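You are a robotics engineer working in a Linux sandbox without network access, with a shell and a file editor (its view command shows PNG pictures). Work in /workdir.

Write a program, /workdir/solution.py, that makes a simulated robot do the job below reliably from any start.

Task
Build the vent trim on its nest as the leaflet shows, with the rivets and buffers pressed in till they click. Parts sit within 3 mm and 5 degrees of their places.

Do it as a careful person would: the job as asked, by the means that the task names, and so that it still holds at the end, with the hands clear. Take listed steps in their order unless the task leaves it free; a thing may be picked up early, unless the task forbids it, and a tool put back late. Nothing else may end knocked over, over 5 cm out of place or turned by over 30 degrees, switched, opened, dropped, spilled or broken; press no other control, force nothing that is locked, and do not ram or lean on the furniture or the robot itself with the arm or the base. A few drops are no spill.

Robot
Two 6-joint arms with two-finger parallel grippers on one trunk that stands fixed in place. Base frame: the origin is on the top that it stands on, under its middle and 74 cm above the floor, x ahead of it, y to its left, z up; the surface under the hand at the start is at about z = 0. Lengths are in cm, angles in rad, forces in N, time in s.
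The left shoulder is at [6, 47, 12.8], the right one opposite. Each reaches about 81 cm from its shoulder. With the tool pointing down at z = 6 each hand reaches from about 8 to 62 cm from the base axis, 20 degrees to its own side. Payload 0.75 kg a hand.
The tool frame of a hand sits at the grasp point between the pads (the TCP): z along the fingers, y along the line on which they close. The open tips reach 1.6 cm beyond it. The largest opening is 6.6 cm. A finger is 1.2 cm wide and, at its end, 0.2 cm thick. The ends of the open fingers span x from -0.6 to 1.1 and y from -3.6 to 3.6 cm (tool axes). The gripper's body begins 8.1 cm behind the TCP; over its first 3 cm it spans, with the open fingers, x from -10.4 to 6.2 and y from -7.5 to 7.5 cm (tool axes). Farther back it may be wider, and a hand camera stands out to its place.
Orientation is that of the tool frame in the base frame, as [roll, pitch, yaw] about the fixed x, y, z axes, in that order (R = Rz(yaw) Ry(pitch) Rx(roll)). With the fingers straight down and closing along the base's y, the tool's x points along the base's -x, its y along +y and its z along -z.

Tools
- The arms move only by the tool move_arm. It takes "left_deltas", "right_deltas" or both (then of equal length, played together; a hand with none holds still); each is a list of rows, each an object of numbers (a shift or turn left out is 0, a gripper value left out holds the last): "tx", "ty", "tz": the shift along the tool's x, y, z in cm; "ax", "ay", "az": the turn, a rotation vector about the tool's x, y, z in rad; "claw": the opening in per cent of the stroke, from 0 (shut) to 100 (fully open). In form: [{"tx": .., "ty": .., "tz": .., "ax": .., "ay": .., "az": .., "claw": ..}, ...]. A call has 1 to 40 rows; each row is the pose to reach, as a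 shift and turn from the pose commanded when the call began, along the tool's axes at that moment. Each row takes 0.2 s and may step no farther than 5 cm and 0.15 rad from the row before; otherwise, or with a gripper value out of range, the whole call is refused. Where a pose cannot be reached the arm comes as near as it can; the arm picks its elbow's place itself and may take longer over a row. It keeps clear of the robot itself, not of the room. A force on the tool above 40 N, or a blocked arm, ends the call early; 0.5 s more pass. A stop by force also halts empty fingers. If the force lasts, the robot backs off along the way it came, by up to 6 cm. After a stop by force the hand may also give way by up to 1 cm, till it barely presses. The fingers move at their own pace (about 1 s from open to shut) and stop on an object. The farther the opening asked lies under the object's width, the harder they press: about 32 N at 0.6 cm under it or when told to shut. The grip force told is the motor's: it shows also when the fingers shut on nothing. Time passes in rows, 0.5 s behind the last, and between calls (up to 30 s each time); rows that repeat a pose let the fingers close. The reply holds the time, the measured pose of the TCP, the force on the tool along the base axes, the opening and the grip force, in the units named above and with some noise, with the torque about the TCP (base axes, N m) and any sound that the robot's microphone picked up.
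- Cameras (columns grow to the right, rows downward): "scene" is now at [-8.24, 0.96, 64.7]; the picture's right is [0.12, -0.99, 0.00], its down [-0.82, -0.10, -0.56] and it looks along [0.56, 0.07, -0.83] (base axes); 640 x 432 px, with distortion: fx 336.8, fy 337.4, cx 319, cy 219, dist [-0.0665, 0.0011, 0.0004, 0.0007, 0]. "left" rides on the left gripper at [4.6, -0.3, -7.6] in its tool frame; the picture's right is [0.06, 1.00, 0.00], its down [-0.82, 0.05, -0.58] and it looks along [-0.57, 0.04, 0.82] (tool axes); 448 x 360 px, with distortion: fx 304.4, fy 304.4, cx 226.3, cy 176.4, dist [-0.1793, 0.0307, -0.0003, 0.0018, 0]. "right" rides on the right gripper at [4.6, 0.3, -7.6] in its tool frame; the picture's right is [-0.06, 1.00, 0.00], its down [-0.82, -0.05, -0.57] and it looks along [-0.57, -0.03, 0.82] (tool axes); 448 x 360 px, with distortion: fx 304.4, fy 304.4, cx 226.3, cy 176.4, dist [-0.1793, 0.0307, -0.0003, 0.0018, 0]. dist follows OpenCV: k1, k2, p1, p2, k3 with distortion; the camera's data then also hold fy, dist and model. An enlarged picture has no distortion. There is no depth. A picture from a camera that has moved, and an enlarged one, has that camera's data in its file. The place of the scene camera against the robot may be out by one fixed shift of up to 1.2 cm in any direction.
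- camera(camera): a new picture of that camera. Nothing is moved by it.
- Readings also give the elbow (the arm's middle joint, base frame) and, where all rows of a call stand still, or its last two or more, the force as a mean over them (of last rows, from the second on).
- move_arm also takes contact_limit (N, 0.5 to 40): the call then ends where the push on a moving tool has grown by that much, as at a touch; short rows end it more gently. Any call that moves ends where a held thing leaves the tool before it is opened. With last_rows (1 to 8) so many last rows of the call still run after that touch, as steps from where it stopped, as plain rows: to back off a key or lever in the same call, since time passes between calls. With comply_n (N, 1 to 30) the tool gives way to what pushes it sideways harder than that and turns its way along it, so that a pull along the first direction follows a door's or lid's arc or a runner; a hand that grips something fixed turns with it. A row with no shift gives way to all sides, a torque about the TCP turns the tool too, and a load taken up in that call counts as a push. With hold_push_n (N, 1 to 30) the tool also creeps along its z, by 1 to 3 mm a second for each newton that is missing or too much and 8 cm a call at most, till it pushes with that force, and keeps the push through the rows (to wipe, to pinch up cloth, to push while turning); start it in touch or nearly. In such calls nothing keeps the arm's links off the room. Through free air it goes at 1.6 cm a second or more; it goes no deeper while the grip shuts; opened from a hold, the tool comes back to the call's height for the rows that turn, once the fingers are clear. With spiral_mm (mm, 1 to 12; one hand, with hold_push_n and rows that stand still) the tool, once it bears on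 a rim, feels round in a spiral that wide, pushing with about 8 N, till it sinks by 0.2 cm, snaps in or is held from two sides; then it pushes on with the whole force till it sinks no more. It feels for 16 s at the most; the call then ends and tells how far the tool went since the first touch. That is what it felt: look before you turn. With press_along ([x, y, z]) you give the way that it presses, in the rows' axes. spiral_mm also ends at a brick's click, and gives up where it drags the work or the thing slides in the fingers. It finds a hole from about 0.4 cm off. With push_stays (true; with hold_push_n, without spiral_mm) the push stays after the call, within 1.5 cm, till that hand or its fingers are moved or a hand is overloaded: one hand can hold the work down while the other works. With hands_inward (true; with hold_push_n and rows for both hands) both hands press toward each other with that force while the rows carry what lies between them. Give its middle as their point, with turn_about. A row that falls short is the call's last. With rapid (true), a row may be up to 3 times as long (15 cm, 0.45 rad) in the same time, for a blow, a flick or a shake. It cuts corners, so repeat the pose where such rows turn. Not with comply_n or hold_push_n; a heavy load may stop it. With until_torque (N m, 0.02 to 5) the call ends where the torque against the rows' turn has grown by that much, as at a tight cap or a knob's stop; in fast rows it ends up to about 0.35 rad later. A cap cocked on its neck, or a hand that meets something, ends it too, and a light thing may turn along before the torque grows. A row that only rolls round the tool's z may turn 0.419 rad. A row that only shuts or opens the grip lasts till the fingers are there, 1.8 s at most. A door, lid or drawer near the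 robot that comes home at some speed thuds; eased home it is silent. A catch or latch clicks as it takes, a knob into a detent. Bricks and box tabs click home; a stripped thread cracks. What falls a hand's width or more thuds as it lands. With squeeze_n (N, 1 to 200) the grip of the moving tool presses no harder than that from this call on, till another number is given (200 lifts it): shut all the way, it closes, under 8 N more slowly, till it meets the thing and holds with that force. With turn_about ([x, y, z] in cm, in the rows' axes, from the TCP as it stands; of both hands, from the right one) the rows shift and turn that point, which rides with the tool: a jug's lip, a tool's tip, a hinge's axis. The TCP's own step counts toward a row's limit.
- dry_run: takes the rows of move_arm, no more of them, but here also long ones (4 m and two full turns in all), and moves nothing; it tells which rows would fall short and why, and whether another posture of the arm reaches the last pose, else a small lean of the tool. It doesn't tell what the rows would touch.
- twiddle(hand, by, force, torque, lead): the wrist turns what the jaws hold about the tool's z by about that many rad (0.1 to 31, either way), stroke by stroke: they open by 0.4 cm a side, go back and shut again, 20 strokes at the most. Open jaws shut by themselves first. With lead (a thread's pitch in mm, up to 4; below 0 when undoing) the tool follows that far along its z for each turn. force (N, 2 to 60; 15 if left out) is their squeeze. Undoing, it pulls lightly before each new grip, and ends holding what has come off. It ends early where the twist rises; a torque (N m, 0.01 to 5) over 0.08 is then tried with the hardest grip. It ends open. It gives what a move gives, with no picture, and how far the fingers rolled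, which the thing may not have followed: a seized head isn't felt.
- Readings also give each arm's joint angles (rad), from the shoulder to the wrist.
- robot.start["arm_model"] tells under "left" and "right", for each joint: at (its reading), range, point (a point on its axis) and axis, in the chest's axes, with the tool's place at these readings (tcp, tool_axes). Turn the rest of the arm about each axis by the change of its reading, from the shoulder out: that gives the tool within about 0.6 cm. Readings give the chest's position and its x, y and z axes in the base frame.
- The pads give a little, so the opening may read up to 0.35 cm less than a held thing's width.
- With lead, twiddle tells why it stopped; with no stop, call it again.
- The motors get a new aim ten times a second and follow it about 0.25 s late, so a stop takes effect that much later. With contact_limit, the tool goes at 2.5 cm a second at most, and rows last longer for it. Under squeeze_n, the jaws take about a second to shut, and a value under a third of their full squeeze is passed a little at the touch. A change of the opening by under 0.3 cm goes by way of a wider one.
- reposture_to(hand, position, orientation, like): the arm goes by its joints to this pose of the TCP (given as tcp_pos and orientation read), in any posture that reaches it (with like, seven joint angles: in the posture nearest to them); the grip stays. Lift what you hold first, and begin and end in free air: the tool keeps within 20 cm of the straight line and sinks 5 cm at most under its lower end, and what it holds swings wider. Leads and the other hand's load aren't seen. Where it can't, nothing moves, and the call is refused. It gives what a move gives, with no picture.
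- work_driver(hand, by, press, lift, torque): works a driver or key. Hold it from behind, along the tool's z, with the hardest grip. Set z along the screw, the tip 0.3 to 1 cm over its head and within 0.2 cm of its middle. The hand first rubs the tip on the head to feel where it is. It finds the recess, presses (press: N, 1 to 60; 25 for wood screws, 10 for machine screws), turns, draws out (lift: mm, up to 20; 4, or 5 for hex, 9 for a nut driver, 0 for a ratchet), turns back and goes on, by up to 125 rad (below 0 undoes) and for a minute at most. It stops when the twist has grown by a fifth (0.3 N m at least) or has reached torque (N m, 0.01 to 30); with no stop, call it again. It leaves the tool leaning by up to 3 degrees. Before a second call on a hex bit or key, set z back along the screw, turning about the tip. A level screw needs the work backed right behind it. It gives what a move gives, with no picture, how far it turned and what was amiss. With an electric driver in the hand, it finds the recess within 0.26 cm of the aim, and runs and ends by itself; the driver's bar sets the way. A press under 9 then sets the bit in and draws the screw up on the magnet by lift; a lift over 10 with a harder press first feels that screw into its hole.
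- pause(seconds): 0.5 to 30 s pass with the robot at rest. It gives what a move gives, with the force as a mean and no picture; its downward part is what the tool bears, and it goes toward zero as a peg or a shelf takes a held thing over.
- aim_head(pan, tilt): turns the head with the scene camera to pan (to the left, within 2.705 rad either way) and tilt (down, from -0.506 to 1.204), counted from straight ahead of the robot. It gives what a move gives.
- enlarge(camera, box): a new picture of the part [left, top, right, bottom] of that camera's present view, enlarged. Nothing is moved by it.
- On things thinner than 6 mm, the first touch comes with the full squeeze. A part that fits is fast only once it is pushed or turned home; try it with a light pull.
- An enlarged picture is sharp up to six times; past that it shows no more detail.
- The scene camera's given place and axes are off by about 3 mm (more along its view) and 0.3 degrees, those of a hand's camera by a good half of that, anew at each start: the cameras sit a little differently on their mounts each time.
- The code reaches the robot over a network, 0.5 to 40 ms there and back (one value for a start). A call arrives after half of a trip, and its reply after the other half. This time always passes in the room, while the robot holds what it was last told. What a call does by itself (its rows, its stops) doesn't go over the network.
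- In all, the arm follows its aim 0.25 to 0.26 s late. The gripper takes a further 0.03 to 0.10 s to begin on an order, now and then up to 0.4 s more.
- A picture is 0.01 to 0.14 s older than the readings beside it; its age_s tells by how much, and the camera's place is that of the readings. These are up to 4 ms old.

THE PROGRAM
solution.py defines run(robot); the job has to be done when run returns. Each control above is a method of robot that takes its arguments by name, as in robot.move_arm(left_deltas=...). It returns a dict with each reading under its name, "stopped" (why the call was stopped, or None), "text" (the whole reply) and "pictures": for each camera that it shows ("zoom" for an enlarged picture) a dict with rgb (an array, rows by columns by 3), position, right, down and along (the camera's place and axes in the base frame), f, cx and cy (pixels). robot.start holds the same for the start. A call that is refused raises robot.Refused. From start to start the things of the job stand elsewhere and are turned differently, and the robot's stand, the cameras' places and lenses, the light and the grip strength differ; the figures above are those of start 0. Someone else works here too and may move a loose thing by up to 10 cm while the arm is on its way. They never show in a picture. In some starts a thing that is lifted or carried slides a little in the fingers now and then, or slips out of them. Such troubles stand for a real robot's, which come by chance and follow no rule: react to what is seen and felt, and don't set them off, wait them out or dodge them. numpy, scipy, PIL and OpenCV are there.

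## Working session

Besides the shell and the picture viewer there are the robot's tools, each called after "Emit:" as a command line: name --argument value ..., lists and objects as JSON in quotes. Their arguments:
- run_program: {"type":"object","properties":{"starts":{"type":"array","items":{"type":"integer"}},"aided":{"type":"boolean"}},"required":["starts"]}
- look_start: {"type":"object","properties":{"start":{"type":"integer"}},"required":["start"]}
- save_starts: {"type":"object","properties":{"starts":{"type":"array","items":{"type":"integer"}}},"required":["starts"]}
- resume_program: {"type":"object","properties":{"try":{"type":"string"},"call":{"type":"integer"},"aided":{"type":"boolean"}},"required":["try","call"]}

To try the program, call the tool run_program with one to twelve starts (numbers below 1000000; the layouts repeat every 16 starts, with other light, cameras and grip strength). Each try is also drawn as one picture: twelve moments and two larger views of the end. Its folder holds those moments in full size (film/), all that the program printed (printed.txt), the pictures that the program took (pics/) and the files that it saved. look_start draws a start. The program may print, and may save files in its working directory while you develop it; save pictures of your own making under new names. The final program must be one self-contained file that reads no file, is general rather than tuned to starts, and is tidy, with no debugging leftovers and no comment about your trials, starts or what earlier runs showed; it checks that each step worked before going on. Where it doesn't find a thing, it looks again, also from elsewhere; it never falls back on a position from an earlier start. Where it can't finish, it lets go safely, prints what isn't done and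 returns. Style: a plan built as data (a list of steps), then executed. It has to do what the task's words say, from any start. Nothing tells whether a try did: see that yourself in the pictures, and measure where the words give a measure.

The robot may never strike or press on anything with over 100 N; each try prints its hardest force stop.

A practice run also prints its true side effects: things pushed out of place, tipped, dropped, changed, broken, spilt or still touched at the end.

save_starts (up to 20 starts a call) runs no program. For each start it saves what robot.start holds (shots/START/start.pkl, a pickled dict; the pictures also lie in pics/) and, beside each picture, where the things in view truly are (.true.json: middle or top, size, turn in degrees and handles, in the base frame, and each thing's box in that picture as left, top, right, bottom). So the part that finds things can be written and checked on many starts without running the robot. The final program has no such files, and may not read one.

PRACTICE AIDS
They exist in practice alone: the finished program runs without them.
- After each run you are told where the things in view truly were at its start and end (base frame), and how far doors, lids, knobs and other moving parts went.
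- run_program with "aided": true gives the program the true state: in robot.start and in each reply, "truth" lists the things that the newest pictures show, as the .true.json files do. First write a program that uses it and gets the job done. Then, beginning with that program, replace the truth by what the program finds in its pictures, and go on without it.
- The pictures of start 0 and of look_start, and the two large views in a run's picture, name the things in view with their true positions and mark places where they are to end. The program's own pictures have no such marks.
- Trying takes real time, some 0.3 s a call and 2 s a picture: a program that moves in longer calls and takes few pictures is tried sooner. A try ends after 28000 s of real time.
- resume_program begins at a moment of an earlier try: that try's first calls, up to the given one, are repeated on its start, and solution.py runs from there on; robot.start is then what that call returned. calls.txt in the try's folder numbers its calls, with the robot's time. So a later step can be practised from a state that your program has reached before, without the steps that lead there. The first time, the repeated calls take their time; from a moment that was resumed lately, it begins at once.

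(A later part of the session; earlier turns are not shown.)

```bash
cd /workdir/dev; cat src/h_routes.py src/j_grasps.py src/k_handling.py
```

```text
# ------------------------------------------------------------------ choosing poses and routes


def tip_pose(numbers):
    """A fingertip pose from x, y, z, yaw, sideways lean and lean (above zero with the camera up)."""
    x, y, z, yaw, sideways, lean = np.moveaxis(np.asarray(numbers, float), -1, 0)
    return shift(x, y, z) @ turn(Z, yaw) @ turn(X, sideways) @ turn(Y, np.pi + lean)


def tip_numbers(pose):
    angles = (np.arctan2(-pose[..., X, Y], pose[..., Y, Y]), np.arcsin(pose[..., Z, Y].clip(-1, 1)), lean_of(pose))
    return np.concatenate([pose[..., :3, 3], np.stack(angles, -1)], -1)


def lean_of(pose):
    return np.arctan2(pose[..., Z, X], -pose[..., Z, Z])


def gaps_at(arm, gap, tips, opening, loaded=True):
    """The least gap around the arm, its hand and its load at each fingertip pose.

    The robot also keeps the hand, as it reads it, out of a rounded cylinder about the arm's foot.
    """
    joints, hand = arm.joints_at(tips), np.r_[HAND_BALLS + [0, 0, 0, 0.3], finger_balls(round(opening, 1))]
    told = moved_balls(tool_pose(arm.side, joints), hand)
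    beyond = np.stack([length(told[..., :2] - SHOULDER[arm.side][:2]) - 7.0, told[..., Z] - 4.5], -1).clip(0)
    if arm.held and loaded:
        cloud = apply(arm.held.local_pose(), arm.held.shape.sparse_cloud)
        hand = np.r_[hand, np.c_[cloud, np.full(len(cloud), 0.3)]]
    balls = np.concatenate([arm.link_balls(joints), moved_balls(tips @ np.linalg.inv(TIP), hand)], -2)
    return np.minimum(gap(balls), (length(beyond) - told[..., 3] - 4.4).min(-1))


def strain(arm, tips):
    """How awkward fingertip poses are for the arm; infinite where it cannot take them."""
    margin = joint_margin(arm.joints_at(tips))
    return np.where(margin > 0.06, 0.1 / np.maximum(margin, 0.06), np.inf)


def crowding(arm, gap, tips, opening, least):
    """How close fingertip poses bring the arm to things. Less than the least gap is a last resort."""
    gaps = gaps_at(arm, gap, tips, opening, loaded=False)
    return np.select([gaps > least, gaps > -0.12], [0.05 / (abs(gaps - least) + 0.05), 5 + 10 * (least - gaps)], np.inf)


def route(arm, goal, opening):
    """Fingertip poses, one to a row, that lead clear of everything to the goal, as low as may be."""
    gap, random = arm.cell.clearance(arm), arm.cell.random
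    start, end = tip_numbers(arm.tip()), tip_numbers(goal)
    by_joints = tool_pose(arm.side, np.linspace(arm.joints, arm.joints_at(goal), 30))
    turned = np.unwrap(np.r_[start[3], tip_numbers(by_joints)[:, 3]])[-1]
    end[3] += 2 * np.pi * np.round((turned - end[3]) / (2 * np.pi))
    share = np.linspace(0, 1, 121)[:, None]
    ends = np.minimum(gaps_at(arm, gap, tip_pose([start, end]), opening) - 0.15, 1.2)
    least = np.interp(share[::3, 0], [0, 0.25, 0.75, 1], [ends[0], 1.2, 1.2, ends[1]])
    margin = min(0.03, joint_margin(arm.joints) - 0.01)
    for attempt in range(1500):
        bends = np.zeros((2, 6))
        bends[:, Z] = 1.5 * attempt
        if attempt > 5:
            bends = random.normal(size=(2, 6)) * [14, 14, 12, 1.0, 0.25, 0.6] * min(0.3 + attempt / 200, 1.6)
            bends[:, Z] = np.abs(bends[:, Z]) + 2
        numbers = start + share * (end - start) + 4 * share * (1 - share) * (bends[0] + share * (bends[1] - bends[0]))
        tips = tip_pose(numbers)
        joints = arm.joints_at(tips)
        if joint_margin(joints).min() < margin or np.abs(np.diff(joints, axis=0)).max() > 0.2:
            continue
        if (gaps_at(arm, gap, tips[::3], opening) > least).all():
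            steps = np.diff(numbers, axis=0)
            effort = np.r_[0, np.cumsum(np.max([length(steps[:, :3]) / 3.6, length(steps[:, 3:]) / 0.125,
                                                np.abs(np.diff(joints, axis=0)).max(1) / 0.2], 0))]
            shares = np.interp(ease(int(effort[-1]) + 1) * effort[-1], effort, share[:, 0])
            return tip_pose(np.transpose([np.interp(shares, share[:, 0], column) for column in numbers.T]))
    raise Trouble("there is no clear route")


def travel(arm, goal, opening=None):
    arm.synchronise()
    arm.follow(route(arm, goal, max(arm.width, opening or 0)), opening=opening)


def park(arm):
    """Takes the hand up beside the work, from where its camera still sees the nest."""
    nest = arm.cell.known(NEST)[0].pose()
    y = np.clip(SHOULDER[arm.side][Y], nest[Y, 3] - BENCH[X] + 18, None)
    goal = tip_pose([27, y, 24, heading(nest[:3, 3] - [27, y, 0]), 0, -0.25])
    if length(to_twist(between(arm.tip(), goal))) > 2:
        travel(arm, goal, None if arm.held else STROKE)


def viewpoints(arm, point, distance):
    """Clear fingertip poses from which the hand's camera looks at a point."""
    turns = tip_pose([(0, 0, 0, yaw, sideways, lean) for yaw in np.arange(12) * np.pi / 6
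                      for sideways in (-0.35, 0, 0.35) for lean in (-0.3, 0.1, 0.5)])
    aim = between(TIP, arm.camera_seat) @ [0, -0.2 * distance, distance, 1]
    tips = shift(*(point - (turns @ aim)[:, :3]).T) @ turns
    tips = tips[strain(arm, tips) < 0.6]
    gap = arm.cell.clearance(arm, [arm.cell.other(arm)])
    return tips[gaps_at(arm, gap, tips, STROKE) > 3.3] if len(tips) else tips


def face(cell, point, distance):
    """Has a hand's camera look at a point, across the scene camera's view and without blocking that."""
    scene, options = cell.outlook("scene").pose()[:3, 3], []
    for arm in cell.arms.values():
        for tip in viewpoints(arm, point, distance):
            tool, joints = tip @ np.linalg.inv(TIP), arm.joints_at(tip)
            eye, spot = (tool @ arm.camera_seat)[:3, 3], point + 1.5 * np.r_[np.eye(3), -np.eye(3)[:2]]
            balls = np.r_[arm.link_balls(joints), moved_balls(tool, np.r_[HAND_BALLS, finger_balls(STROKE)])]
            inwards = [(body.shape, np.linalg.inv(body.pose())) for body in cell.bodies if body.kind in FIXTURES]
            blocked = sum(shape.hides(apply(inward, spot), apply(inward, eye)[0]) for shape, inward in inwards)
            cost = (4 * blocked.mean() + 2 * behind(balls, spot, scene).mean() + 0.1 * length(joints - arm.joints)
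                    + (unit(eye - point) @ unit(scene - point)) ** 2)
            options.append((cost, arm, tip))
    if not options:
        raise Trouble("no hand can look there")
    _, arm, tip = min(options, key=lambda option: option[0])
    park(cell.other(arm))
    travel(arm, tip, STROKE)
    return arm
# ------------------------------------------------------------------ choosing grasps

HOVER = 3.5                                         # height from which a hand comes straight down
SPARE = 0.7                                         # how much wider than a part the fingers open

Move = namedtuple("Move", "cost body arm grasp width spot")         # without a spot, the part goes to its seat


def squared(kind, pose):
    """A round part's pose, rolled about its axis so that its y lies level."""
    if not kind.round:
        return pose
    return shift(*pose[:3, 3]) @ turn(Z, heading(pose[:3, Z])) @ turn(Y, tilt_of(pose))


def awkwardness(kind, tips, seating):
    """How ill fingertip poses suit a part. A stud is set with the camera low, so that it sees the stem."""
    lean, sideways = lean_of(tips), np.abs(tips[..., Z, Y])
    low, best, high = (-1.15, -0.7, -0.45) if seating and kind.round else (-0.9, 0.0, 0.74)
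    return np.where((lean > low) & (lean < high) & (sideways < max(0.06, sideways.min() + 0.03)),
                    (lean - best) ** 2 + sideways, np.inf)


def access_costs(arm, gap, width, tips, costs=0.0):
    """Adds what it costs to come down to fingertip poses. Without gap, only reach and the bench count."""
    costs = costs + np.where(apply(tips @ np.linalg.inv(TIP), HAND_BALLS[:, :3])[..., Z].min(-1) > 2.7, 0, np.inf)
    for lift in (0, HOVER):
        keep = np.isfinite(costs)
        costs[keep] += strain(arm, shift(z=lift) @ tips[keep]) / 2
    for lift, spare, least in ((0, SPARE, 0.06), (HOVER, 2 * SPARE, 0.6)):
        keep = np.isfinite(costs)
        if gap and keep.any():
            costs[keep] += crowding(arm, gap, shift(z=lift) @ tips[keep], width + spare, least)
    return costs


def grasp_costs(arms, gaps, kind, grip, poses, seating=False, usable=(True, True)):
    """The cost for each arm, each pose of a part and each grasp of a grip."""
    tips = poses[:, None] @ grip.poses
    costs = awkwardness(kind, tips, seating)
    return np.array([access_costs(arm, gap, grip.width, tips, np.where(use, costs, np.inf))
                     for arm, gap, use in zip(arms, gaps, usable)])


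def release_poses(kind, seat):
    """The poses in which a part is let go at its seat; a stud then still stands proud."""
    return seat @ shift(z=PROUD * kind.round) @ kind.symmetries


def free_spots(shape, rest, gap):
    """Places on the bench with room around them, as poses of a shape that lies there in a given way."""
    x, y, yaw = np.reshape(np.meshgrid(np.arange(8, 52, 4), np.arange(-44, 48, 4), np.arange(12) * np.pi / 6), (3, -1))
    spots = shift(x, y) @ turn(Z, yaw) @ rest
    points = apply(spots, shape.sparse_cloud)
    points[..., Z] = 3.1
    return spots[gap(np.concatenate([points, np.full(points.shape[:2] + (1,), 3.0)], -1)) > 0]


def laid(kind, spots):
    """The poses in which a part is let go at free spots; a stud is then held level."""
    return spots @ between(kind.rests[0], resting(kind.shape, np.pi / 2)) if kind.round else spots


class Planner:
    """Weighs the ways to bring one part to a seat."""

    def __init__(self, cell, body, seat):
        self.cell, self.body, self.kind, self.seat = cell, body, body.kind, seat
        self.arms = list(cell.arms.values())
        self.gaps = [cell.clearance(arm, [body, *self.arms]) for arm in self.arms]
        self.here = squared(body.kind, body.pose()) @ body.kind.symmetries
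        self.seating = self.costs(body.kind.grips[0], release_poses(body.kind, seat), seating=True).min(1)

    def costs(self, grip, poses, roughly=False, **options):
        return grasp_costs(self.arms, [None, None] if roughly else self.gaps, self.kind, grip, poses, **options)

    def either_way(self, grip, poses, roughly, usable):
        """The costs for a part at these poses or, if it looks the same then, turned half round."""
        half_turn = self.kind.symmetries[len(self.kind.symmetries) // 2]
        return np.minimum(*[self.costs(grip, ways, roughly, usable=usable) for ways in (poses, poses @ half_turn)])

    def move(self, grip, taking, putting, spot=None):
        """The cheapest move; after a failure, chance has a say, so that the same is not tried again."""
        luck = self.cell.random.random(taking.shape)
        costs = taking + putting[:, None] + self.cell.doubt(self.body) * (2 + luck)
        i, j, k = np.unravel_index(costs.argmin(), costs.shape)
        grasp = between(self.body.pose(), self.here[j] @ grip.poses[k])
        return Move(costs.min(), self.body, self.arms[i], grasp, grip.width, spot)

    def direct(self):
        grip = self.kind.grips[0]
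        return self.move(grip, self.costs(grip, self.here), self.seating)

    def staged(self, grip):
        """Moves to free spots from where the part can be seated."""
        taking, spots = self.costs(grip, self.here), free_spots(self.kind.shape, self.kind.rests[0], self.gaps[0])
        extra = 0.5 if grip is self.kind.grips[0] else 1.5
        for roughly, keep in ((True, 80), (False, 5)):
            if len(spots):
                putting = self.either_way(grip, laid(self.kind, spots), roughly, np.isfinite(taking).any(1))
                again = self.either_way(self.kind.grips[0], spots, roughly, np.isfinite(self.seating))
                detour = length(spots[:, :2, 3] - self.seat[:2, 3]) + length(spots[:, :2, 3] - self.here[0, :2, 3])
                putting += ((1.5 * again + self.seating[:, None]).min((0, 2)) + detour / 200 + extra)[:, None]
                totals = (putting + taking.min(1)[:, None]).min((0, 2))
                best = np.argsort(totals)[:min(keep, np.isfinite(totals).sum())]
                spots, putting = spots[best], putting[:, best]
        return [self.move(grip, taking, putting[:, i], spot) for i, spot in enumerate(spots)]


def plan_move(cell, bodies, seat):
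    """The best move that brings one of the parts to the seat, or nearer to it."""
    planners = [Planner(cell, body, seat) for body in bodies]
    moves = [planner.direct() for planner in planners]
    for grip in bodies[0].kind.grips:
        if min(move.cost for move in moves) > 4:
            moves += [move for planner in planners for move in planner.staged(grip)]
    best = min(moves, key=lambda move: move.cost)
    if not np.isfinite(best.cost):
        raise Trouble(f"no hand can bring the {best.body.kind.name} to its place")
    return best
# ------------------------------------------------------------------ handling parts

GRIPPED = [0.08, 0.08, 0.05, 0.1, 0.1, 0.1]         # how a part moves as the fingers shut or open on it
SLIPPED = [0.3, 0.02, 0.3, 0.1, 0.5, 0.1]           # how it may slip between them


def confirm(cell, body, cameras, leeway, beside=None):
    """Looks for a body where it should be, and gives it up for lost if it is not there."""
    support = cell.track(body, cameras, leeway, beside)
    if support is not None and support < SEEN:
        cell.forget(body)
        raise Trouble(f"the {body.kind.name} is not where it should be")


def all_cameras(arm):
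    return [arm.side, "scene", arm.cell.other(arm).side]


def nearest(pose, options):
    """The option that is turned least against a pose."""
    return options[np.trace(between(pose, options), axis1=1, axis2=2).argmax()]


def misfit(body, seat):
    """How far the body is from its seat at the worst: sideways and in height."""
    points = body.shape.corners * ([0, 0, 1] if body.kind.round else 1)
    errors = apply(body.pose(), points) - apply(nearest(body.pose(), seat @ body.kind.symmetries), points)
    return length(errors[:, :2]).max(), np.abs(errors[:, Z]).max()


def pick(cell, move):
    arm, body, grasp = move.arm, move.body, move.grasp
    park(cell.other(arm))
    travel(arm, shift(z=HOVER) @ body.pose() @ grasp, move.width + 2 * SPARE)
    confirm(cell, body, [arm.side], RESTING)
    arm.slide(shift(z=1.8) @ body.pose() @ grasp, opening=move.width + SPARE)
    confirm(cell, body, [arm.side], RESTING)
    arm.settle(body.pose() @ grasp)
    cell.track(body, [arm.side], RESTING)
    arm.grip(0.0)
    if not move.width - 0.4 < arm.width < move.width + 0.2:
        arm.grip(move.width + SPARE)
        raise Trouble(f"the fingers have not got the {body.kind.name}")
    body.hand_to(arm)
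    offset = to_twist(between(TIP, body.anchor @ grasp)) * [1, 0, 1, 0, 1, 0]       # the pads square the part
    body.anchor = TIP @ from_twist(offset) @ np.linalg.inv(grasp)
    body.loosen(GRIPPED)
    arm.held, arm.held_width = body, arm.width
    arm.slide(shift(z=HOVER) @ arm.tip())
    cell.track(body, [arm.side], SLIPPED)


def choose_pose(cell, arm, poses):
    """The handiest of some poses for the held part, and the fingertip pose that goes with it."""
    tips = poses @ between(arm.held.pose(), arm.tip())
    way = length(tips[:, :3, 3] - arm.tip()[:3, 3])
    costs = access_costs(arm, cell.clearance(arm), arm.width, shift(z=0.15) @ tips, way / 50)
    if abs(arm.width - arm.held_width) > 0.25 or not np.isfinite(costs).any():
        raise Trouble(f"the {arm.held.kind.name} sits badly in the fingers")
    return poses[costs.argmin()], tips[costs.argmin()]


def carry(cell, arm, poses):
    """Takes the held part to above the handiest of some poses, and returns that one."""
    pose, tip = choose_pose(cell, arm, poses)
    travel(arm, shift(z=HOVER) @ tip)
    return pose


def tip_for(cell, arm, pose):
    """The fingertip pose that gives the held part this pose."""
    return choose_pose(cell, arm, pose[None])[1]


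def release(cell, arm, parent, local_pose, sigma):
    """Lets the held part go, draws back, and checks that it has come to rest as expected."""
    body, arm.held = arm.held, None
    body.set(body.kind, local_pose, parent)
    body.loosen(sigma)
    arm.grip(arm.width + SPARE + 0.1)
    arm.slide(shift(z=HOVER) @ arm.tip())
    confirm(cell, body, all_cameras(arm), ASKEW, None if parent is TABLE else parent)


def put_down(cell, arm, spots):
    """Lays the held part on the bench, in the handiest of some poses."""
    body, kind = arm.held, arm.held.kind
    spot = carry(cell, arm, spots)
    cell.track(body, [arm.side], SLIPPED)
    arm.slide(tip_for(cell, arm, shift(z=0.05) @ spot), 0.6)
    rests = (turn(Z, np.radians(np.arange(360)))[:, None] @ kind.rests).reshape(-1, 4, 4)
    rest = nearest(squared(kind, body.pose()), rests)
    release(cell, arm, TABLE, shift(*(body.pose() - rest)[:2, 3]) @ rest, RESTING)


def lay_aside(cell, arm):
    """Lays the held part on a free spot nearby, the way up that it is."""
    body, arm.held_width = arm.held, arm.width
    low = min(apply(body.pose(), body.shape.cloud)[:, Z].min(), arm.tip()[Z, 3] - 0.5)
    rest = shift(*-body.centre()[:2], -low) @ body.pose()
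    put_down(cell, arm, free_spots(body.shape, rest, cell.clearance(arm)))


def take_aim(cell, arm, base):
    """Measures where the held part is against the work, from all sides."""
    view = cell.look(arm.side)
    for mark in cell.fitted:
        if mark.kind in (NEST, CARRIER, RIM, BAR) and base in (mark, mark.parent):
            cell.observe(view, mark)
    if (cell.track(arm.held, all_cameras(arm), SLIPPED, base) or 0) < SEEN:
        raise Trouble(f"the {arm.held.kind.name} is not to be seen in the fingers")


def circling(kind, attempt):
    """The way into a seat with pins or a hole: down in small circles, till their chamfers take over."""
    heights = np.r_[np.linspace(kind.depth + 0.4, kind.depth - 0.35, 19), np.arange(kind.depth - 0.45, 0, -0.15), 0, 0]
    rows = np.arange(len(heights))
    circle = min(0.1 + 0.04 * attempt, 0.2) * np.interp(rows, [6, 16, 20], [0, 1, 0]) * np.exp(1.1j * rows)
    return shift(circle.real, circle.imag, heights)


def cornering(kind, side, end):
    """The way into a vane's pockets: one corner dips in, and is led along to the end wall and the side wall."""
    marks = np.array([  # row, the corner's x, y and z, roll, pitch, yaw
        (0, -0.35, -0.4, 1.1, 0.25, 0.07, 0), (5, -0.35, -0.4, 0.33, 0.25, 0.07, 0),
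        (10, -0.35, 0.3, 0.33, 0.25, 0.07, 0), (15, -0.35, 0.3, 0.33, 0.25, -0.005, 0),
        (21, 0.4, 0.05, 0.33, 0.25, 0, 0), (26, 0.35, 0.05, 0.3, 0, 0, 0),
        (29, 0.3, 0.05, 0.2, 0, 0, 0.02), (34, 0.25, 0, 0.1, 0, 0, -0.02),
        (37, 0, 0, 0, 0, 0, 0), (38, 0, 0, 0, 0, 0, 0)])
    x, y, z, roll, pitch, yaw = (np.interp(np.arange(39), marks[:, 0], column) for column in marks.T[1:])
    corner = kind.shape.high * [side, end, 0]
    return (turn(Z, yaw) @ shift(side * x, end * y, z) @ shift(*corner)
            @ turn(X, -end * pitch) @ turn(Y, side * roll) @ shift(*-corner))


def way_in(arm, seat, attempt):
    """The held part's poses on its way into a seat, in the seat's frame."""
    kind, hold = arm.held.kind, between(arm.held.pose(), arm.tip())
    if kind not in (LONG_VANE, SHORT_VANE):
        return circling(kind, attempt)
    ways = [cornering(kind, side, (-1) ** attempt) for side in (-1, 1)]
    return min(ways, key=lambda way: strain(arm, seat @ way @ hold).max())


def seat_part(cell, arm, base, seat):
    body, kind = arm.held, arm.held.kind
    seat = between(base.pose(), carry(cell, arm, release_poses(kind, base.pose() @ seat)))
    take_aim(cell, arm, base)
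    for attempt in range(5):
        way = seat @ way_in(arm, base.pose() @ seat, attempt)
        for _ in range(3):
            arm.slide(tip_for(cell, arm, base.pose() @ way[0]))
            take_aim(cell, arm, base)
            if misfit(body, base.pose() @ way[0])[0] < 0.4:
                break
        hold = between(base.pose() @ seat, tip_for(cell, arm, base.pose() @ seat))
        arm.follow(base.pose() @ way @ hold, np.r_[np.zeros(len(way) - 2), 2.0, 2.0])
        body.loosen(GRIPPED)
        take_aim(cell, arm, base)
        if max(misfit(body, base.pose() @ seat)) < 0.35:
            arm.follow(arm.tip()[None], 0.1)
            return release(cell, arm, base, seat, GRIPPED)
        arm.slide(shift(z=kind.depth + 0.3) @ arm.tip(), 0.5)
    raise Trouble(f"the {kind.name} does not go into its seat")


def clicked(cell):
    return "snap" in cell.heard or "click" in cell.heard


def press(cell, body, base, seat):
    """Pushes a stud home with the shut fingertips."""
    crown = base.pose() @ seat @ shift(z=body.shape.high[Z])
    tips = np.concatenate([crown @ body.kind.symmetries @ turn(X, np.pi + lean) for lean in np.arange(-4, 5) / 10])
    arms = list(cell.arms.values())
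    costs = np.array([access_costs(arm, cell.clearance(arm, [body, *arms]), -SPARE, tips, 4 * tips[:, Z, Y] ** 2)
                      + 0.05 * np.nan_to_num(length(arm.joints_at(tips) - arm.joints)) for arm in arms])
    if not np.isfinite(costs).any():
        raise Trouble(f"no hand can press the {body.kind.name}")
    i, j = np.unravel_index(costs.argmin(), costs.shape)
    arm, home = arms[i], between(base.pose(), tips[j])
    park(cell.other(arm))
    travel(arm, shift(z=HOVER) @ tips[j], 0.0)
    cell.track(base, [arm.side])
    confirm(cell, body, [arm.side], ASKEW)
    proud = misfit(body, base.pose() @ seat)[1]
    arm.settle(shift(z=proud + 0.4) @ base.pose() @ home)
    arm.follow(shift(z=np.linspace(proud + 0.3, 0, 8)) @ base.pose() @ home, 0.1)
    for push in (5, 10, 15, 20, 25, 30):
        arm.follow(np.array([base.pose() @ home] * 3), np.linspace(push - 3, push, 3))
        if clicked(cell):
            break
    arm.follow(shift(z=np.r_[0, 0, 0, 0.3, 1, 2, HOVER]) @ arm.tip(), push * np.r_[0.6, 0.3, np.zeros(5)])
    body.loosen([0.01, 0.01, proud, 0.05, 0.05, 0.0])
    confirm(cell, body, all_cameras(arm), ASKEW, base)
```

```bash
cd /workdir/dev; cat src/c_parts.py src/f_arm.py; cat lib.py show.py snap.py ed.py
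```

```text
# ------------------------------------------------------------------ the parts

NEST_TOP, CARRIER_TOP, POCKET_FLOOR, COVER_TOP = 1.2, 1.17, 0.47, 1.07
PROUD = 0.5                                         # how far a stud stands out when it is let go
NEST_PINS = mirrored((12.7, 2.22))
EAR_HOLES = mirrored((12.7, 1.8))
TAB_HOLES = mirrored((6.0, 6.4))
RIM_HOLES = mirrored((10.3, 4.5), (4.0, -5.1))
BAR_HOLES = mirrored((4.0, 0.0))


def nest_shape():
    pin = Turned([(NEST_TOP, 0.4), (2.68, 0.4), (2.98, 0.22)])
    return Plate([(box(-16.69, 16.69, -1.99, 0.38), 0.51), (box(-14.45, 14.45, -9.2, 9.2), NEST_TOP)],
                 pins=[(centre, pin) for centre in NEST_PINS], shiny=True)


def carrier_shape():
    pin = Turned([(CARRIER_TOP, 0.27), (1.55, 0.27), (1.8, 0.15)])
    layers = [(mirrored((11.48, 4.99), (11.48, -3.7), (5.0, -7.59)), CARRIER_TOP),
              (box(-13.98, 13.98, 0.61, 2.99), CARRIER_TOP)]
    layers += [(box(x - 1.19, x + 1.19, 4.5, 7.59), CARRIER_TOP) for x in (-6, 6)]
    layers += [(box(x - 0.76, x + 0.76, near, 4.06), POCKET_FLOOR)
               for x, near in mirrored((2, -6.66), (6, -5.66))]
    layers += [(mirrored((9.21, 2.71), (9.21, -2.4), (4.37, -5.31)), 0.0)]
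    layers += holes(mirrored((10.3, 3.2), (4.0, 3.8), (4.0, -6.4))) + holes(TAB_HOLES) + holes(EAR_HOLES, 0.43)
    return Plate(layers, pins=[(centre, pin) for centre in mirrored((8.0, 3.8), (10.3, -1.2))])


def rim_shape():
    band = np.r_[mirrored((11.06, 5.86), (11.06, -2.12), (4.87, -5.86)),
                 mirrored((-9.54, 5.86), (-9.54, -1.27), (-4.46, -4.34))]
    return Plate([(band, COVER_TOP)] + holes(RIM_HOLES, 0.3))


def bar_shape():
    return Plate([(box(-9.16, 9.16, -0.76, 0.76), COVER_TOP)] + holes(BAR_HOLES, 0.3))


def vane_shape(half, rib):
    stripe = sides_of(box(-0.31, 0.31, 0.3 - rib, rib - 0.3), 1.48)
    return Blocks(rounded_block(0.7, half, 0, 0.58, 0.06), rounded_block(0.68, rib, 0.2, 1.42, 0.26),
                  lines=[(start, end, UP) for start, end in stripe])


def holder_shape():
    return Plate([(box(-9, 9, -4, 4), 1.57)] + holes(product((-6.75, -2.25, 2.25, 6.75), (-2.25, 2.25)), 0.3))


def rivet_shape():
    return Turned([(-2.1, 0.15), (-1.88, 0.28), (0, 0.28), (0, 0.7), (0.55, 0.7), (0.7, 0.55)])


def buffer_shape():
    return Turned([(-1.1, 0.15), (-0.88, 0.28), (0, 0.28), (0, 0.75), (0.9, 0.75), (1.2, 0.52)])


def leaflet_shape():
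    """The leaning board on its stand, with the frames printed on it."""
    board = turn(X, np.radians(60))
    lines = [((-20, y, 0), (20, y, 0)) for y in (9.7, 18.5, 27.2)]
    lines += [((x, low, 0), (x, high, 0))
              for x, low, high in ((-10.1, 1, 27.2), (0, 9.7, 27.2), (5, 1, 9.7), (10.1, 9.7, 27.2))]
    return Blocks([(x, y, z) for x in (-21, 21) for y, z in ((0, 0), (15.1, 26.15), (16, 0))],
                  lines=[(*apply(board, line), board[:3, Z]) for line in lines], softness=1.8)


# Cross-sections of a finger: z, its x range, and its y range counted from half the opening.
FINGER = np.array([(1.555, -0.2, 0.8, -0.01, 0.145), (-3.2, -1.97, 1.72, 0.48, 2.275),
                   (-4.7, -2.6, 2.6, 0.62, 2.7), (-6.3, -2.8, 2.7, 0.75, 2.7)])
TIP = shift(0.3, 0.0, 1.555)


@lru_cache(64)
def finger_shape(width, sections=4, grown=0.0):
    """Both fingers in the tool's frame."""
    rings = [[(x, width / 2 + y, z) for x, y in product((x0, x1), (y0, y1))]
             for z, x0, x1, y0, y1 in FINGER[:sections] + grown * np.array([1, -1, 1, -1, 1])]
    return Blocks(*[np.array(a + b) * [1, side, 1] for a, b in zip(rings, rings[1:]) for side in (-1, 1)])


@lru_cache(64)
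def finger_balls(width):
    """Rows of (x, y, z, radius) that fill both fingers."""
    balls = []
    for z in (1.48, 1.25, 0.95, 0.55, 0.0, -0.7, -1.6, -2.8, -4.2, -5.6, -7.0):
        x0, x1, y0, y1 = (np.interp(-z, -FINGER[:, 0], column) for column in FINGER.T[1:])
        radius = (y1 - y0) / 2
        balls += [(x, side * (width + y0 + y1) / 2, z, 1.15 * radius)
                  for x in np.linspace(x0 + radius, x1 - radius, 4 if z > 0.5 else 3) for side in (-1, 1)]
    return np.array(balls)


HAND_BALLS = np.array([(x, y, -9.6, 2.0) for x in (-1.9, 1.4) for y in (-6.1, -3, 0, 3, 6.1)]
                      + [(5.2, 0, -8.0, 1.7), (4.5, 0, -11.0, 2.2), (-5.5, 0, -11.0, 2.9)]
                      + [(-8.8, y, z, 2.4) for y in (-1, 1) for z in (-10.2, -12.5)]
                      + [(0, 0, z, 4.5) for z in (-13.5, -17.0, -20.0)])


def resting(shape, tilt):
    """The pose of a shape that is tipped about its y and lies on the level z = 0, about the origin."""
    points = apply(turn(Y, tilt), shape.edges[:, 0])
    return shift(-(points[:, X].min() + points[:, X].max()) / 2, 0, -points[:, Z].min()) @ turn(Y, tilt)


Grip = namedtuple("Grip", "width poses")           # poses of the fingertips in the part's frame


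class Kind:
    """A sort of thing. It is seated with its first grip; depth is how far it then goes in."""
    round = False

    def __init__(self, name, shape, count=1, tilts=(0,), symmetry=1, holds=(), width=0.0, depth=0.0):
        self.name, self.shape, self.count, self.depth = name, shape, count, depth
        self.rests = [resting(shape, np.radians(tilt)) for tilt in tilts]
        self.leans = []                             # ways to lie that need something to lean on
        self.symmetries = turn(Z, np.arange(symmetry) * 2 * np.pi / symmetry)
        poses = [shift(x, y, z + 0.5 * abs(np.sin(lean))) @ turn(Z, yaw + flip) @ turn(Y, np.pi + lean)
                 for x, y, z, yaw in holds for flip in (0, np.pi) for lean in np.radians(np.arange(-45, 36, 5))]
        self.grips = [Grip(width, np.array(poses))]


class Stud(Kind):
    """A rivet or buffer. It is held round its head or, just to move it, by its stem, its ends or its brim."""
    round = True

    def __init__(self, name, shape, count, tilts, head, leans=()):
        low, high = shape.low[Z], shape.high[Z]
        super().__init__(name, shape, count, tilts, symmetry=24, depth=-low - PROUD)
        self.leans = [resting(shape, np.radians(tilt)) for tilt in leans]
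        fan = turn(Y, np.radians(np.arange(0, 360, 4))) @ shift(z=0.25)
        endwise = turn(Y, np.pi / 2) @ turn(Z, [-np.pi / 2, np.pi / 2])
        self.grips = [Grip(2 * shape.high[X], shift(z=head) @ fan),
                      Grip(0.56, shift(z=-0.85) @ fan[fan[:, Z, Z] > -0.1]),
                      Grip(high - low, shift(x=0.25, z=(low + high) / 2) @ endwise),
                      Grip(high, shift(x=-0.28, z=high / 2) @ endwise)]


NEST = Kind("nest", nest_shape())
LEAFLET = Kind("leaflet", leaflet_shape())
HOLDER = Kind("rivet holder", holder_shape())
CARRIER = Kind("carrier", carrier_shape(), holds=[(0, 3.85, 0.25, 0), (0, -6.45, 0.25, 0)], width=2.3, depth=1.8)
RIM = Kind("rim", rim_shape(), holds=[(0, -5.1, 0.25, 0)], width=1.55, depth=0.65)
BAR = Kind("closing bar", bar_shape(), symmetry=2, holds=[(0, 0, 0.25, 0)], width=1.55, depth=0.65)
LONG_VANE = Kind("long vane", vane_shape(5.3, 3.71), 2, symmetry=2, holds=[(0, 0, 0.4, np.pi / 2)], width=1.4, depth=0.7)
SHORT_VANE = Kind("short vane", vane_shape(4.8, 3.01), 2, symmetry=2, holds=[(0, 0, 0.4, np.pi / 2)], width=1.4, depth=0.7)
RIVET = Stud("rivet", rivet_shape(), 6, tilts=(77.4, 180), head=0.28, leans=(45,))
BUFFER = Stud("buffer", buffer_shape(), 2, tilts=(90, 0, 180), head=0.5)
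FIXTURES, FRAMES = (NEST, LEAFLET, HOLDER), (CARRIER, RIM)
RODS, STUDS = (BAR, LONG_VANE, SHORT_VANE), (BUFFER, RIVET)
# ------------------------------------------------------------------ moving an arm

STROKE = 6.6
CAMERA_AT = {"left": (4.647, -0.278, -7.605), "right": (4.647, 0.278, -7.605)}
FLEX = [0.02] * 3 + [0.001] * 3
COMPLIANCE = np.array([3.0, 2.85, 3.0, 9.0, 7.5, 9.0]) / 1e5      # rad per N cm
FRICTION = np.array([5.0, 2.6, 6.0, 1.6, 2.0, 4.5]) / 1e3         # lag of each joint, in rad
FRICTION_BY_LOAD = np.array([0, 1.35, 0, 0, 0, 0]) / 1e5          # more lag, in rad per N cm


class Trouble(Exception):
    """A step did not go as planned."""


def gravity_torque(side, joints):
    """The torque that the arm's own weight puts on each joint, in N cm."""
    frames = joint_frames(side, joints)
    shoulder, elbow, wrist, tool = (frames[i][:3, 3] for i in (1, 2, 3, 5))
    centres = np.array([(shoulder + 2 * elbow) / 3, (elbow + wrist) / 2, (wrist + tool) / 2])
    return np.array([np.cross(centres[first:] - frame[:3, 3], -7.85 * UP).sum(0) @ frame[:3, axis]
                     for frame, axis, first in zip(frames, JOINT_AXES, (0, 0, 1, 2, 2, 2))])


def moved_balls(pose, balls):
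    centres = apply(pose, balls[:, :3])
    return np.concatenate([centres, np.broadcast_to(balls[:, 3:], centres.shape[:-1] + (1,))], -1)


class Arm:
    """An arm as a frame: pose() is where its tool truly is, which the readings only come near."""

    def __init__(self, cell, side):
        self.cell, self.belief, self.side = cell, cell.belief, side
        self.zeros = self.belief.add([0.025, 0.012, 0.012, 0.06, 0.06, 0.06])
        self.base = self.belief.add([0.7, 0.7, 0.25, 0.005, 0.005])
        self.flex = self.belief.add(FLEX)
        self.mount = self.belief.add([0.2] * 3 + [0.004] * 3)
        tool, lens = self.told_pose(cell.robot.start), cell.lenses[side].read_pose
        self.offset = shift(*(lens[:3, 3] - apply(tool, CAMERA_AT[side])[0]))       # of pictures against readings
        self.camera_seat = between(self.offset @ tool, lens)
        self.read(cell.robot.start)
        self.friction, self.sag = FRICTION.copy(), np.zeros(6)      # both are refined with every move
        self.command = self.aim(self.joints)
        self.held, self.held_width = None, 0.0

    def told_pose(self, reply):
        roll, pitch, yaw = reply[self.side + "_orientation"]
        return shift(*reply[self.side + "_tcp_pos"]) @ turn(Z, yaw) @ turn(Y, pitch) @ turn(X, roll)

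    def read(self, reply):
        self.joints = joints_for(self.side, self.offset @ self.told_pose(reply))
        self.width, self.posture = reply[self.side + "_width"], list(reply[self.side + "_joint angles"])

    def unknowns(self):
        return [*self.zeros, *self.base, *self.flex]

    def footing(self):
        """How the whole arm is shifted and tilted on its stand."""
        shoulder = shift(*SHOULDER[self.side])
        return shoulder @ from_twist(np.r_[self.belief.mean[self.base], 0]) @ np.linalg.inv(shoulder)

    def pose(self):
        errors = self.belief.mean
        return self.footing() @ tool_pose(self.side, self.joints + errors[self.zeros]) @ from_twist(errors[self.flex])

    def tip(self):
        return self.pose() @ TIP

    def joints_at(self, tips):
        """The joint readings at which the fingertips truly have these poses."""
        errors = self.belief.mean
        poses = between(self.footing(), tips) @ np.linalg.inv(from_twist(errors[self.flex]) @ TIP)
        return joints_for(self.side, poses) - errors[self.zeros]

    def link_balls(self, joints):
        frames = joint_frames(self.side, joints)
        upper = np.array([(ELBOW_OFFSET * share ** 3, 0, UPPER_ARM * share, 4.2) for share in (0.7, 0.85, 1)])
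        fore = np.array([(0, 0, FOREARM * share, 4.0) for share in np.arange(1, 7) / 7])
        return np.concatenate([moved_balls(frames[1], upper), moved_balls(frames[2], fore)], -2)

    def balls(self):
        hand = moved_balls(self.pose(), np.r_[HAND_BALLS, finger_balls(round(self.width, 1))[::3]])
        return np.r_[self.link_balls(self.joints), hand]

    def aim(self, joints, trend=0.0, push=0.0):
        """The pose to command so that joints which move this way stop at these angles, pushing down so hard."""
        torque = gravity_torque(self.side, joints)
        if push:
            true = joints + self.belief.mean[self.zeros]
            torque += push * tool_jacobian(self.side, true, (tool_pose(self.side, true) @ TIP)[:3, 3])[Z]
        lag = trend * (self.friction + FRICTION_BY_LOAD * np.abs(torque))
        return tool_pose(self.side, joints + lag + self.sag - COMPLIANCE * torque)

    def send(self, commands, opening=None):
        for first in range(0, len(commands), 40):
            batch = commands[first:first + 40]
            rows = [dict(zip(("tx", "ty", "tz", "ax", "ay", "az"), to_twist(between(self.command, pose)).tolist()))
                    for pose in batch]
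            if opening is not None:
                rows[0]["claw"] = float(np.clip(100 * opening / STROKE, 0, 100))
            reply = self.cell.act("move_arm", **{self.side + "_deltas": rows})
            self.command = batch[-1]
            if reply["stopped"] or "out of reach" in reply["text"]:
                self.command = self.aim(self.joints)
                self.synchronise()
                raise Trouble(reply["stopped"] or "the arm fell short")

    def follow(self, tips, pushes=0.0, opening=None):
        """Takes the fingertips through poses, one to a row. The last row eases off, so that no joint creeps on."""
        commands, last, trend = [self.command], self.joints, np.zeros(6)
        for joints, push in zip(self.joints_at(tips), np.broadcast_to(pushes, len(tips))):
            if np.isnan(joints).any():
                raise Trouble("a pose is out of reach")
            trend, last = np.clip(trend + (joints - last) / 1e-3, -1, 1), joints
            commands += list(straight(commands[-1], self.aim(joints, trend, push), 4.8, 0.14))
        travelled = length(tips[-1, :3, 3] - self.tip()[:3, 3]) / 15 + length(last - self.joints)
        self.belief.fade(self.flex, np.exp(-travelled ** 2), FLEX)
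        self.send([*commands[1:], commands[-1], self.aim(last, 0.0, push)], opening)
        if not np.any(pushes):
            short = np.clip(last - self.joints, -0.006, 0.006) * (np.abs(trend) == 1)
            self.friction, self.sag = self.friction + 0.08 * trend * short, self.sag + 0.2 * short

    def slide(self, tip, pace=1.0, opening=None):
        """A straight move of the fingertips; pace is the step for each row."""
        self.follow(straight(self.tip(), tip, pace, 0.08 * pace, eased=True), opening=opening)

    def settle(self, tip, within=0.12, opening=None):
        """A straight move, repeated until the fingertips are truly there."""
        for _ in range(4):
            self.slide(tip, opening=opening)
            if length(between(self.tip(), tip)[:3, 3]) < within:
                break

    def synchronise(self):
        """Rows count from the commanded pose, which is not told; a move to a given pose makes it known."""
        self.sag = np.zeros(6)
        pose = self.aim(self.joints)
        angles = np.array([np.arctan2(pose[Z, Y], pose[Z, Z]), -np.arcsin(pose[Z, X]), heading(pose[:, X])])
        with suppress(Trouble):
            self.cell.act("reposture_to", hand=self.side, position=pose[:3, 3].tolist(),
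                          orientation=angles.tolist(), like=self.posture)
            self.command = pose

    def grip(self, opening):
        self.send([self.command], opening)


def straight(start, end, step, turn_step, eased=False):
    """Poses from start (left out) to end."""
    twist = to_twist(between(start, end))
    count = int(max(length(twist[:3]) / step, length(twist[3:]) / turn_step) + 1)
    shares = ease(count) if eased else np.arange(1, count + 1) / count
    return np.array([start @ from_twist(twist * share) for share in shares])


def ease(count):
    """Shares of a way, for at least count steps, that begin and end gently."""
    steps = np.r_[0.3, np.ones(max(count - 1, 0)), 0.5, 0.2]
    return np.cumsum(steps) / steps.sum()
import sys,glob,pickle,time,json
sys.path.insert(0,'/workdir/dev')
for _f in sorted(glob.glob('/workdir/dev/src/*.py')): exec(compile(open(_f).read(),_f,'exec'))
from mont import mont
np.set_printoptions(precision=3,suppress=True,linewidth=200)
def draw(pic,cons,k=1,g=.7):
    im=(255*(pic.rgb/255)**g).astype('u1'); im=cv2.resize(im,None,fx=k,fy=k,interpolation=cv2.INTER_CUBIC)
    for c,col in cons:
        for (u,v),w in zip((c.pixels+.5)*k-.5,c.weight):
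            u,v=int(round(u)),int(round(v))
            im[v:v+1+(k>1),u:u+1+(k>1)]=col if w==1 else (0,200,255)
    return im
def log(run): return pickle.load(open('/workdir/runs/%s/log.pkl'%run,'rb'))
def read_pose(r,h):
    a=r[h+'_orientation']; return shift(*r[h+'_tcp_pos'])@turn(Z,a[2])@turn(Y,a[1])@turn(X,a[0])
KINDS={k.name:k for k in (NEST,LEAFLET,HOLDER,CARRIER,RIM,BAR,LONG_VANE,SHORT_VANE,RIVET,BUFFER)}
@lru_cache(64)
def picfiles(run):
    d='/workdir/runs/%s/'%run; calls=[int(l.split()[0]) for l in open(d+'calls.txt') if l.split()[-1] in('camera','enlarge')]
    fs=sorted((f for f in glob.glob(d+'pics/*.png') if not f.split('/')[-1].startswith('000_')),key=lambda f:int(f.split('/')[-1].split('_')[0]))
    return dict(zip(calls,fs))
def rawpic(run,call): return cv2.imread(picfiles(run)[call])[...,::-1]
def fits(run): return pickle.load(open('/workdir/runs/%s/dbg.pkl'%run,'rb'))['fits']
def gam(im,g=.6): return (255*(im/255)**g).astype('u1')
class _NS: pass
def fake_hidden(f):
    cell=_NS(); cell.bodies=[]; cell.arms={}
    for n,P in f['others']:
        b=_NS(); b.shape=KINDS[n].shape; b.kind=KINDS[n]; b.pose=lambda P=P:P; cell.bodies.append(b)
    for h,(P,w) in f['arms'].items():
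        a=Arm.__new__(Arm); a.side=h; a.pose=lambda P=P:P; a.width=w; a.joints=np.nan_to_num(joints_for(h,P)); cell.arms[h]=a
    v=View.__new__(View); v.cell=cell; v.arm=cell.arms.get(f['cam']); v.pose=lambda:f['C']
    return lambda p:v.hidden(apply(f['C'],p))
def observations(runs,names,sig=(.1,.1,.1,.02,.02,.02)):
    O=[]
    for r in runs:
        for f in fits(r):
            if f['kind'] in names:
                O.append(dict(pic=Picture(dict(f['data'],rgb=rawpic(r,f['call']))),pose=between(f['C'],f['W']),S=np.diag(np.square(sig)),hidden=fake_hidden(f),arg=f['kind'],f=f,run=r))
    return O
exec(open('/workdir/dev/snap.py').read())
# show.py run cols scale calls...   (raw pictures; prefix o for overlays)
from lib import *
run,cols,sc=sys.argv[1],int(sys.argv[2]),float(sys.argv[3]); ims=[];L=[]
for c in sys.argv[4:]:
    if c[0]=='o':
        for f in sorted(glob.glob('/workdir/runs/%s/ov/%04d_*'%(run,int(c[1:])))): ims.append(f); L.append(c)
    else: ims.append(gam(rawpic(run,int(c)))); L.append(c)
mont(ims,cols,'/tmp/a.png',L,sc)
import pickle as _pk
def save_cell(cell,path):
    names={id(v):n for n,v in globals().items() if isinstance(v,(Kind,Frame)) and n.isupper() or n in('Cell','Arm','Body','Belief','Picture')}
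    names.update({id(v.shape):n+'.shape' for n,v in globals().items() if isinstance(v,Kind) and n.isupper()}); names[id(cell.robot)]='robot'
    class P(_pk.Pickler):
        def persistent_id(s,o): return names.get(id(o))
    with open(path,'wb') as f: P(f).dump(cell)
def load_cell(path,robot=None):
    class U(_pk.Unpickler):
        def persistent_load(s,n): return robot if n=='robot' else eval(n)
    return U(open(path,'rb')).load()
def rep(f,*pairs):
    p='/workdir/dev/'+(f if '.py' in f else __import__('glob').glob('/workdir/dev/src/%s_*.py'%f)[0][13:]); s=open(p).read()
    for a,b in zip(pairs[::2],pairs[1::2]):
        if isinstance(a,tuple):
            i=s.index(a[0]); j=s.index(a[1],i+1) if a[1] else len(s); s=s[:i]+b+s[j:]
        else:
            assert s.count(a)==1,(s.count(a),a); s=s.replace(a,b)
    open(p,'w').write(s)
```

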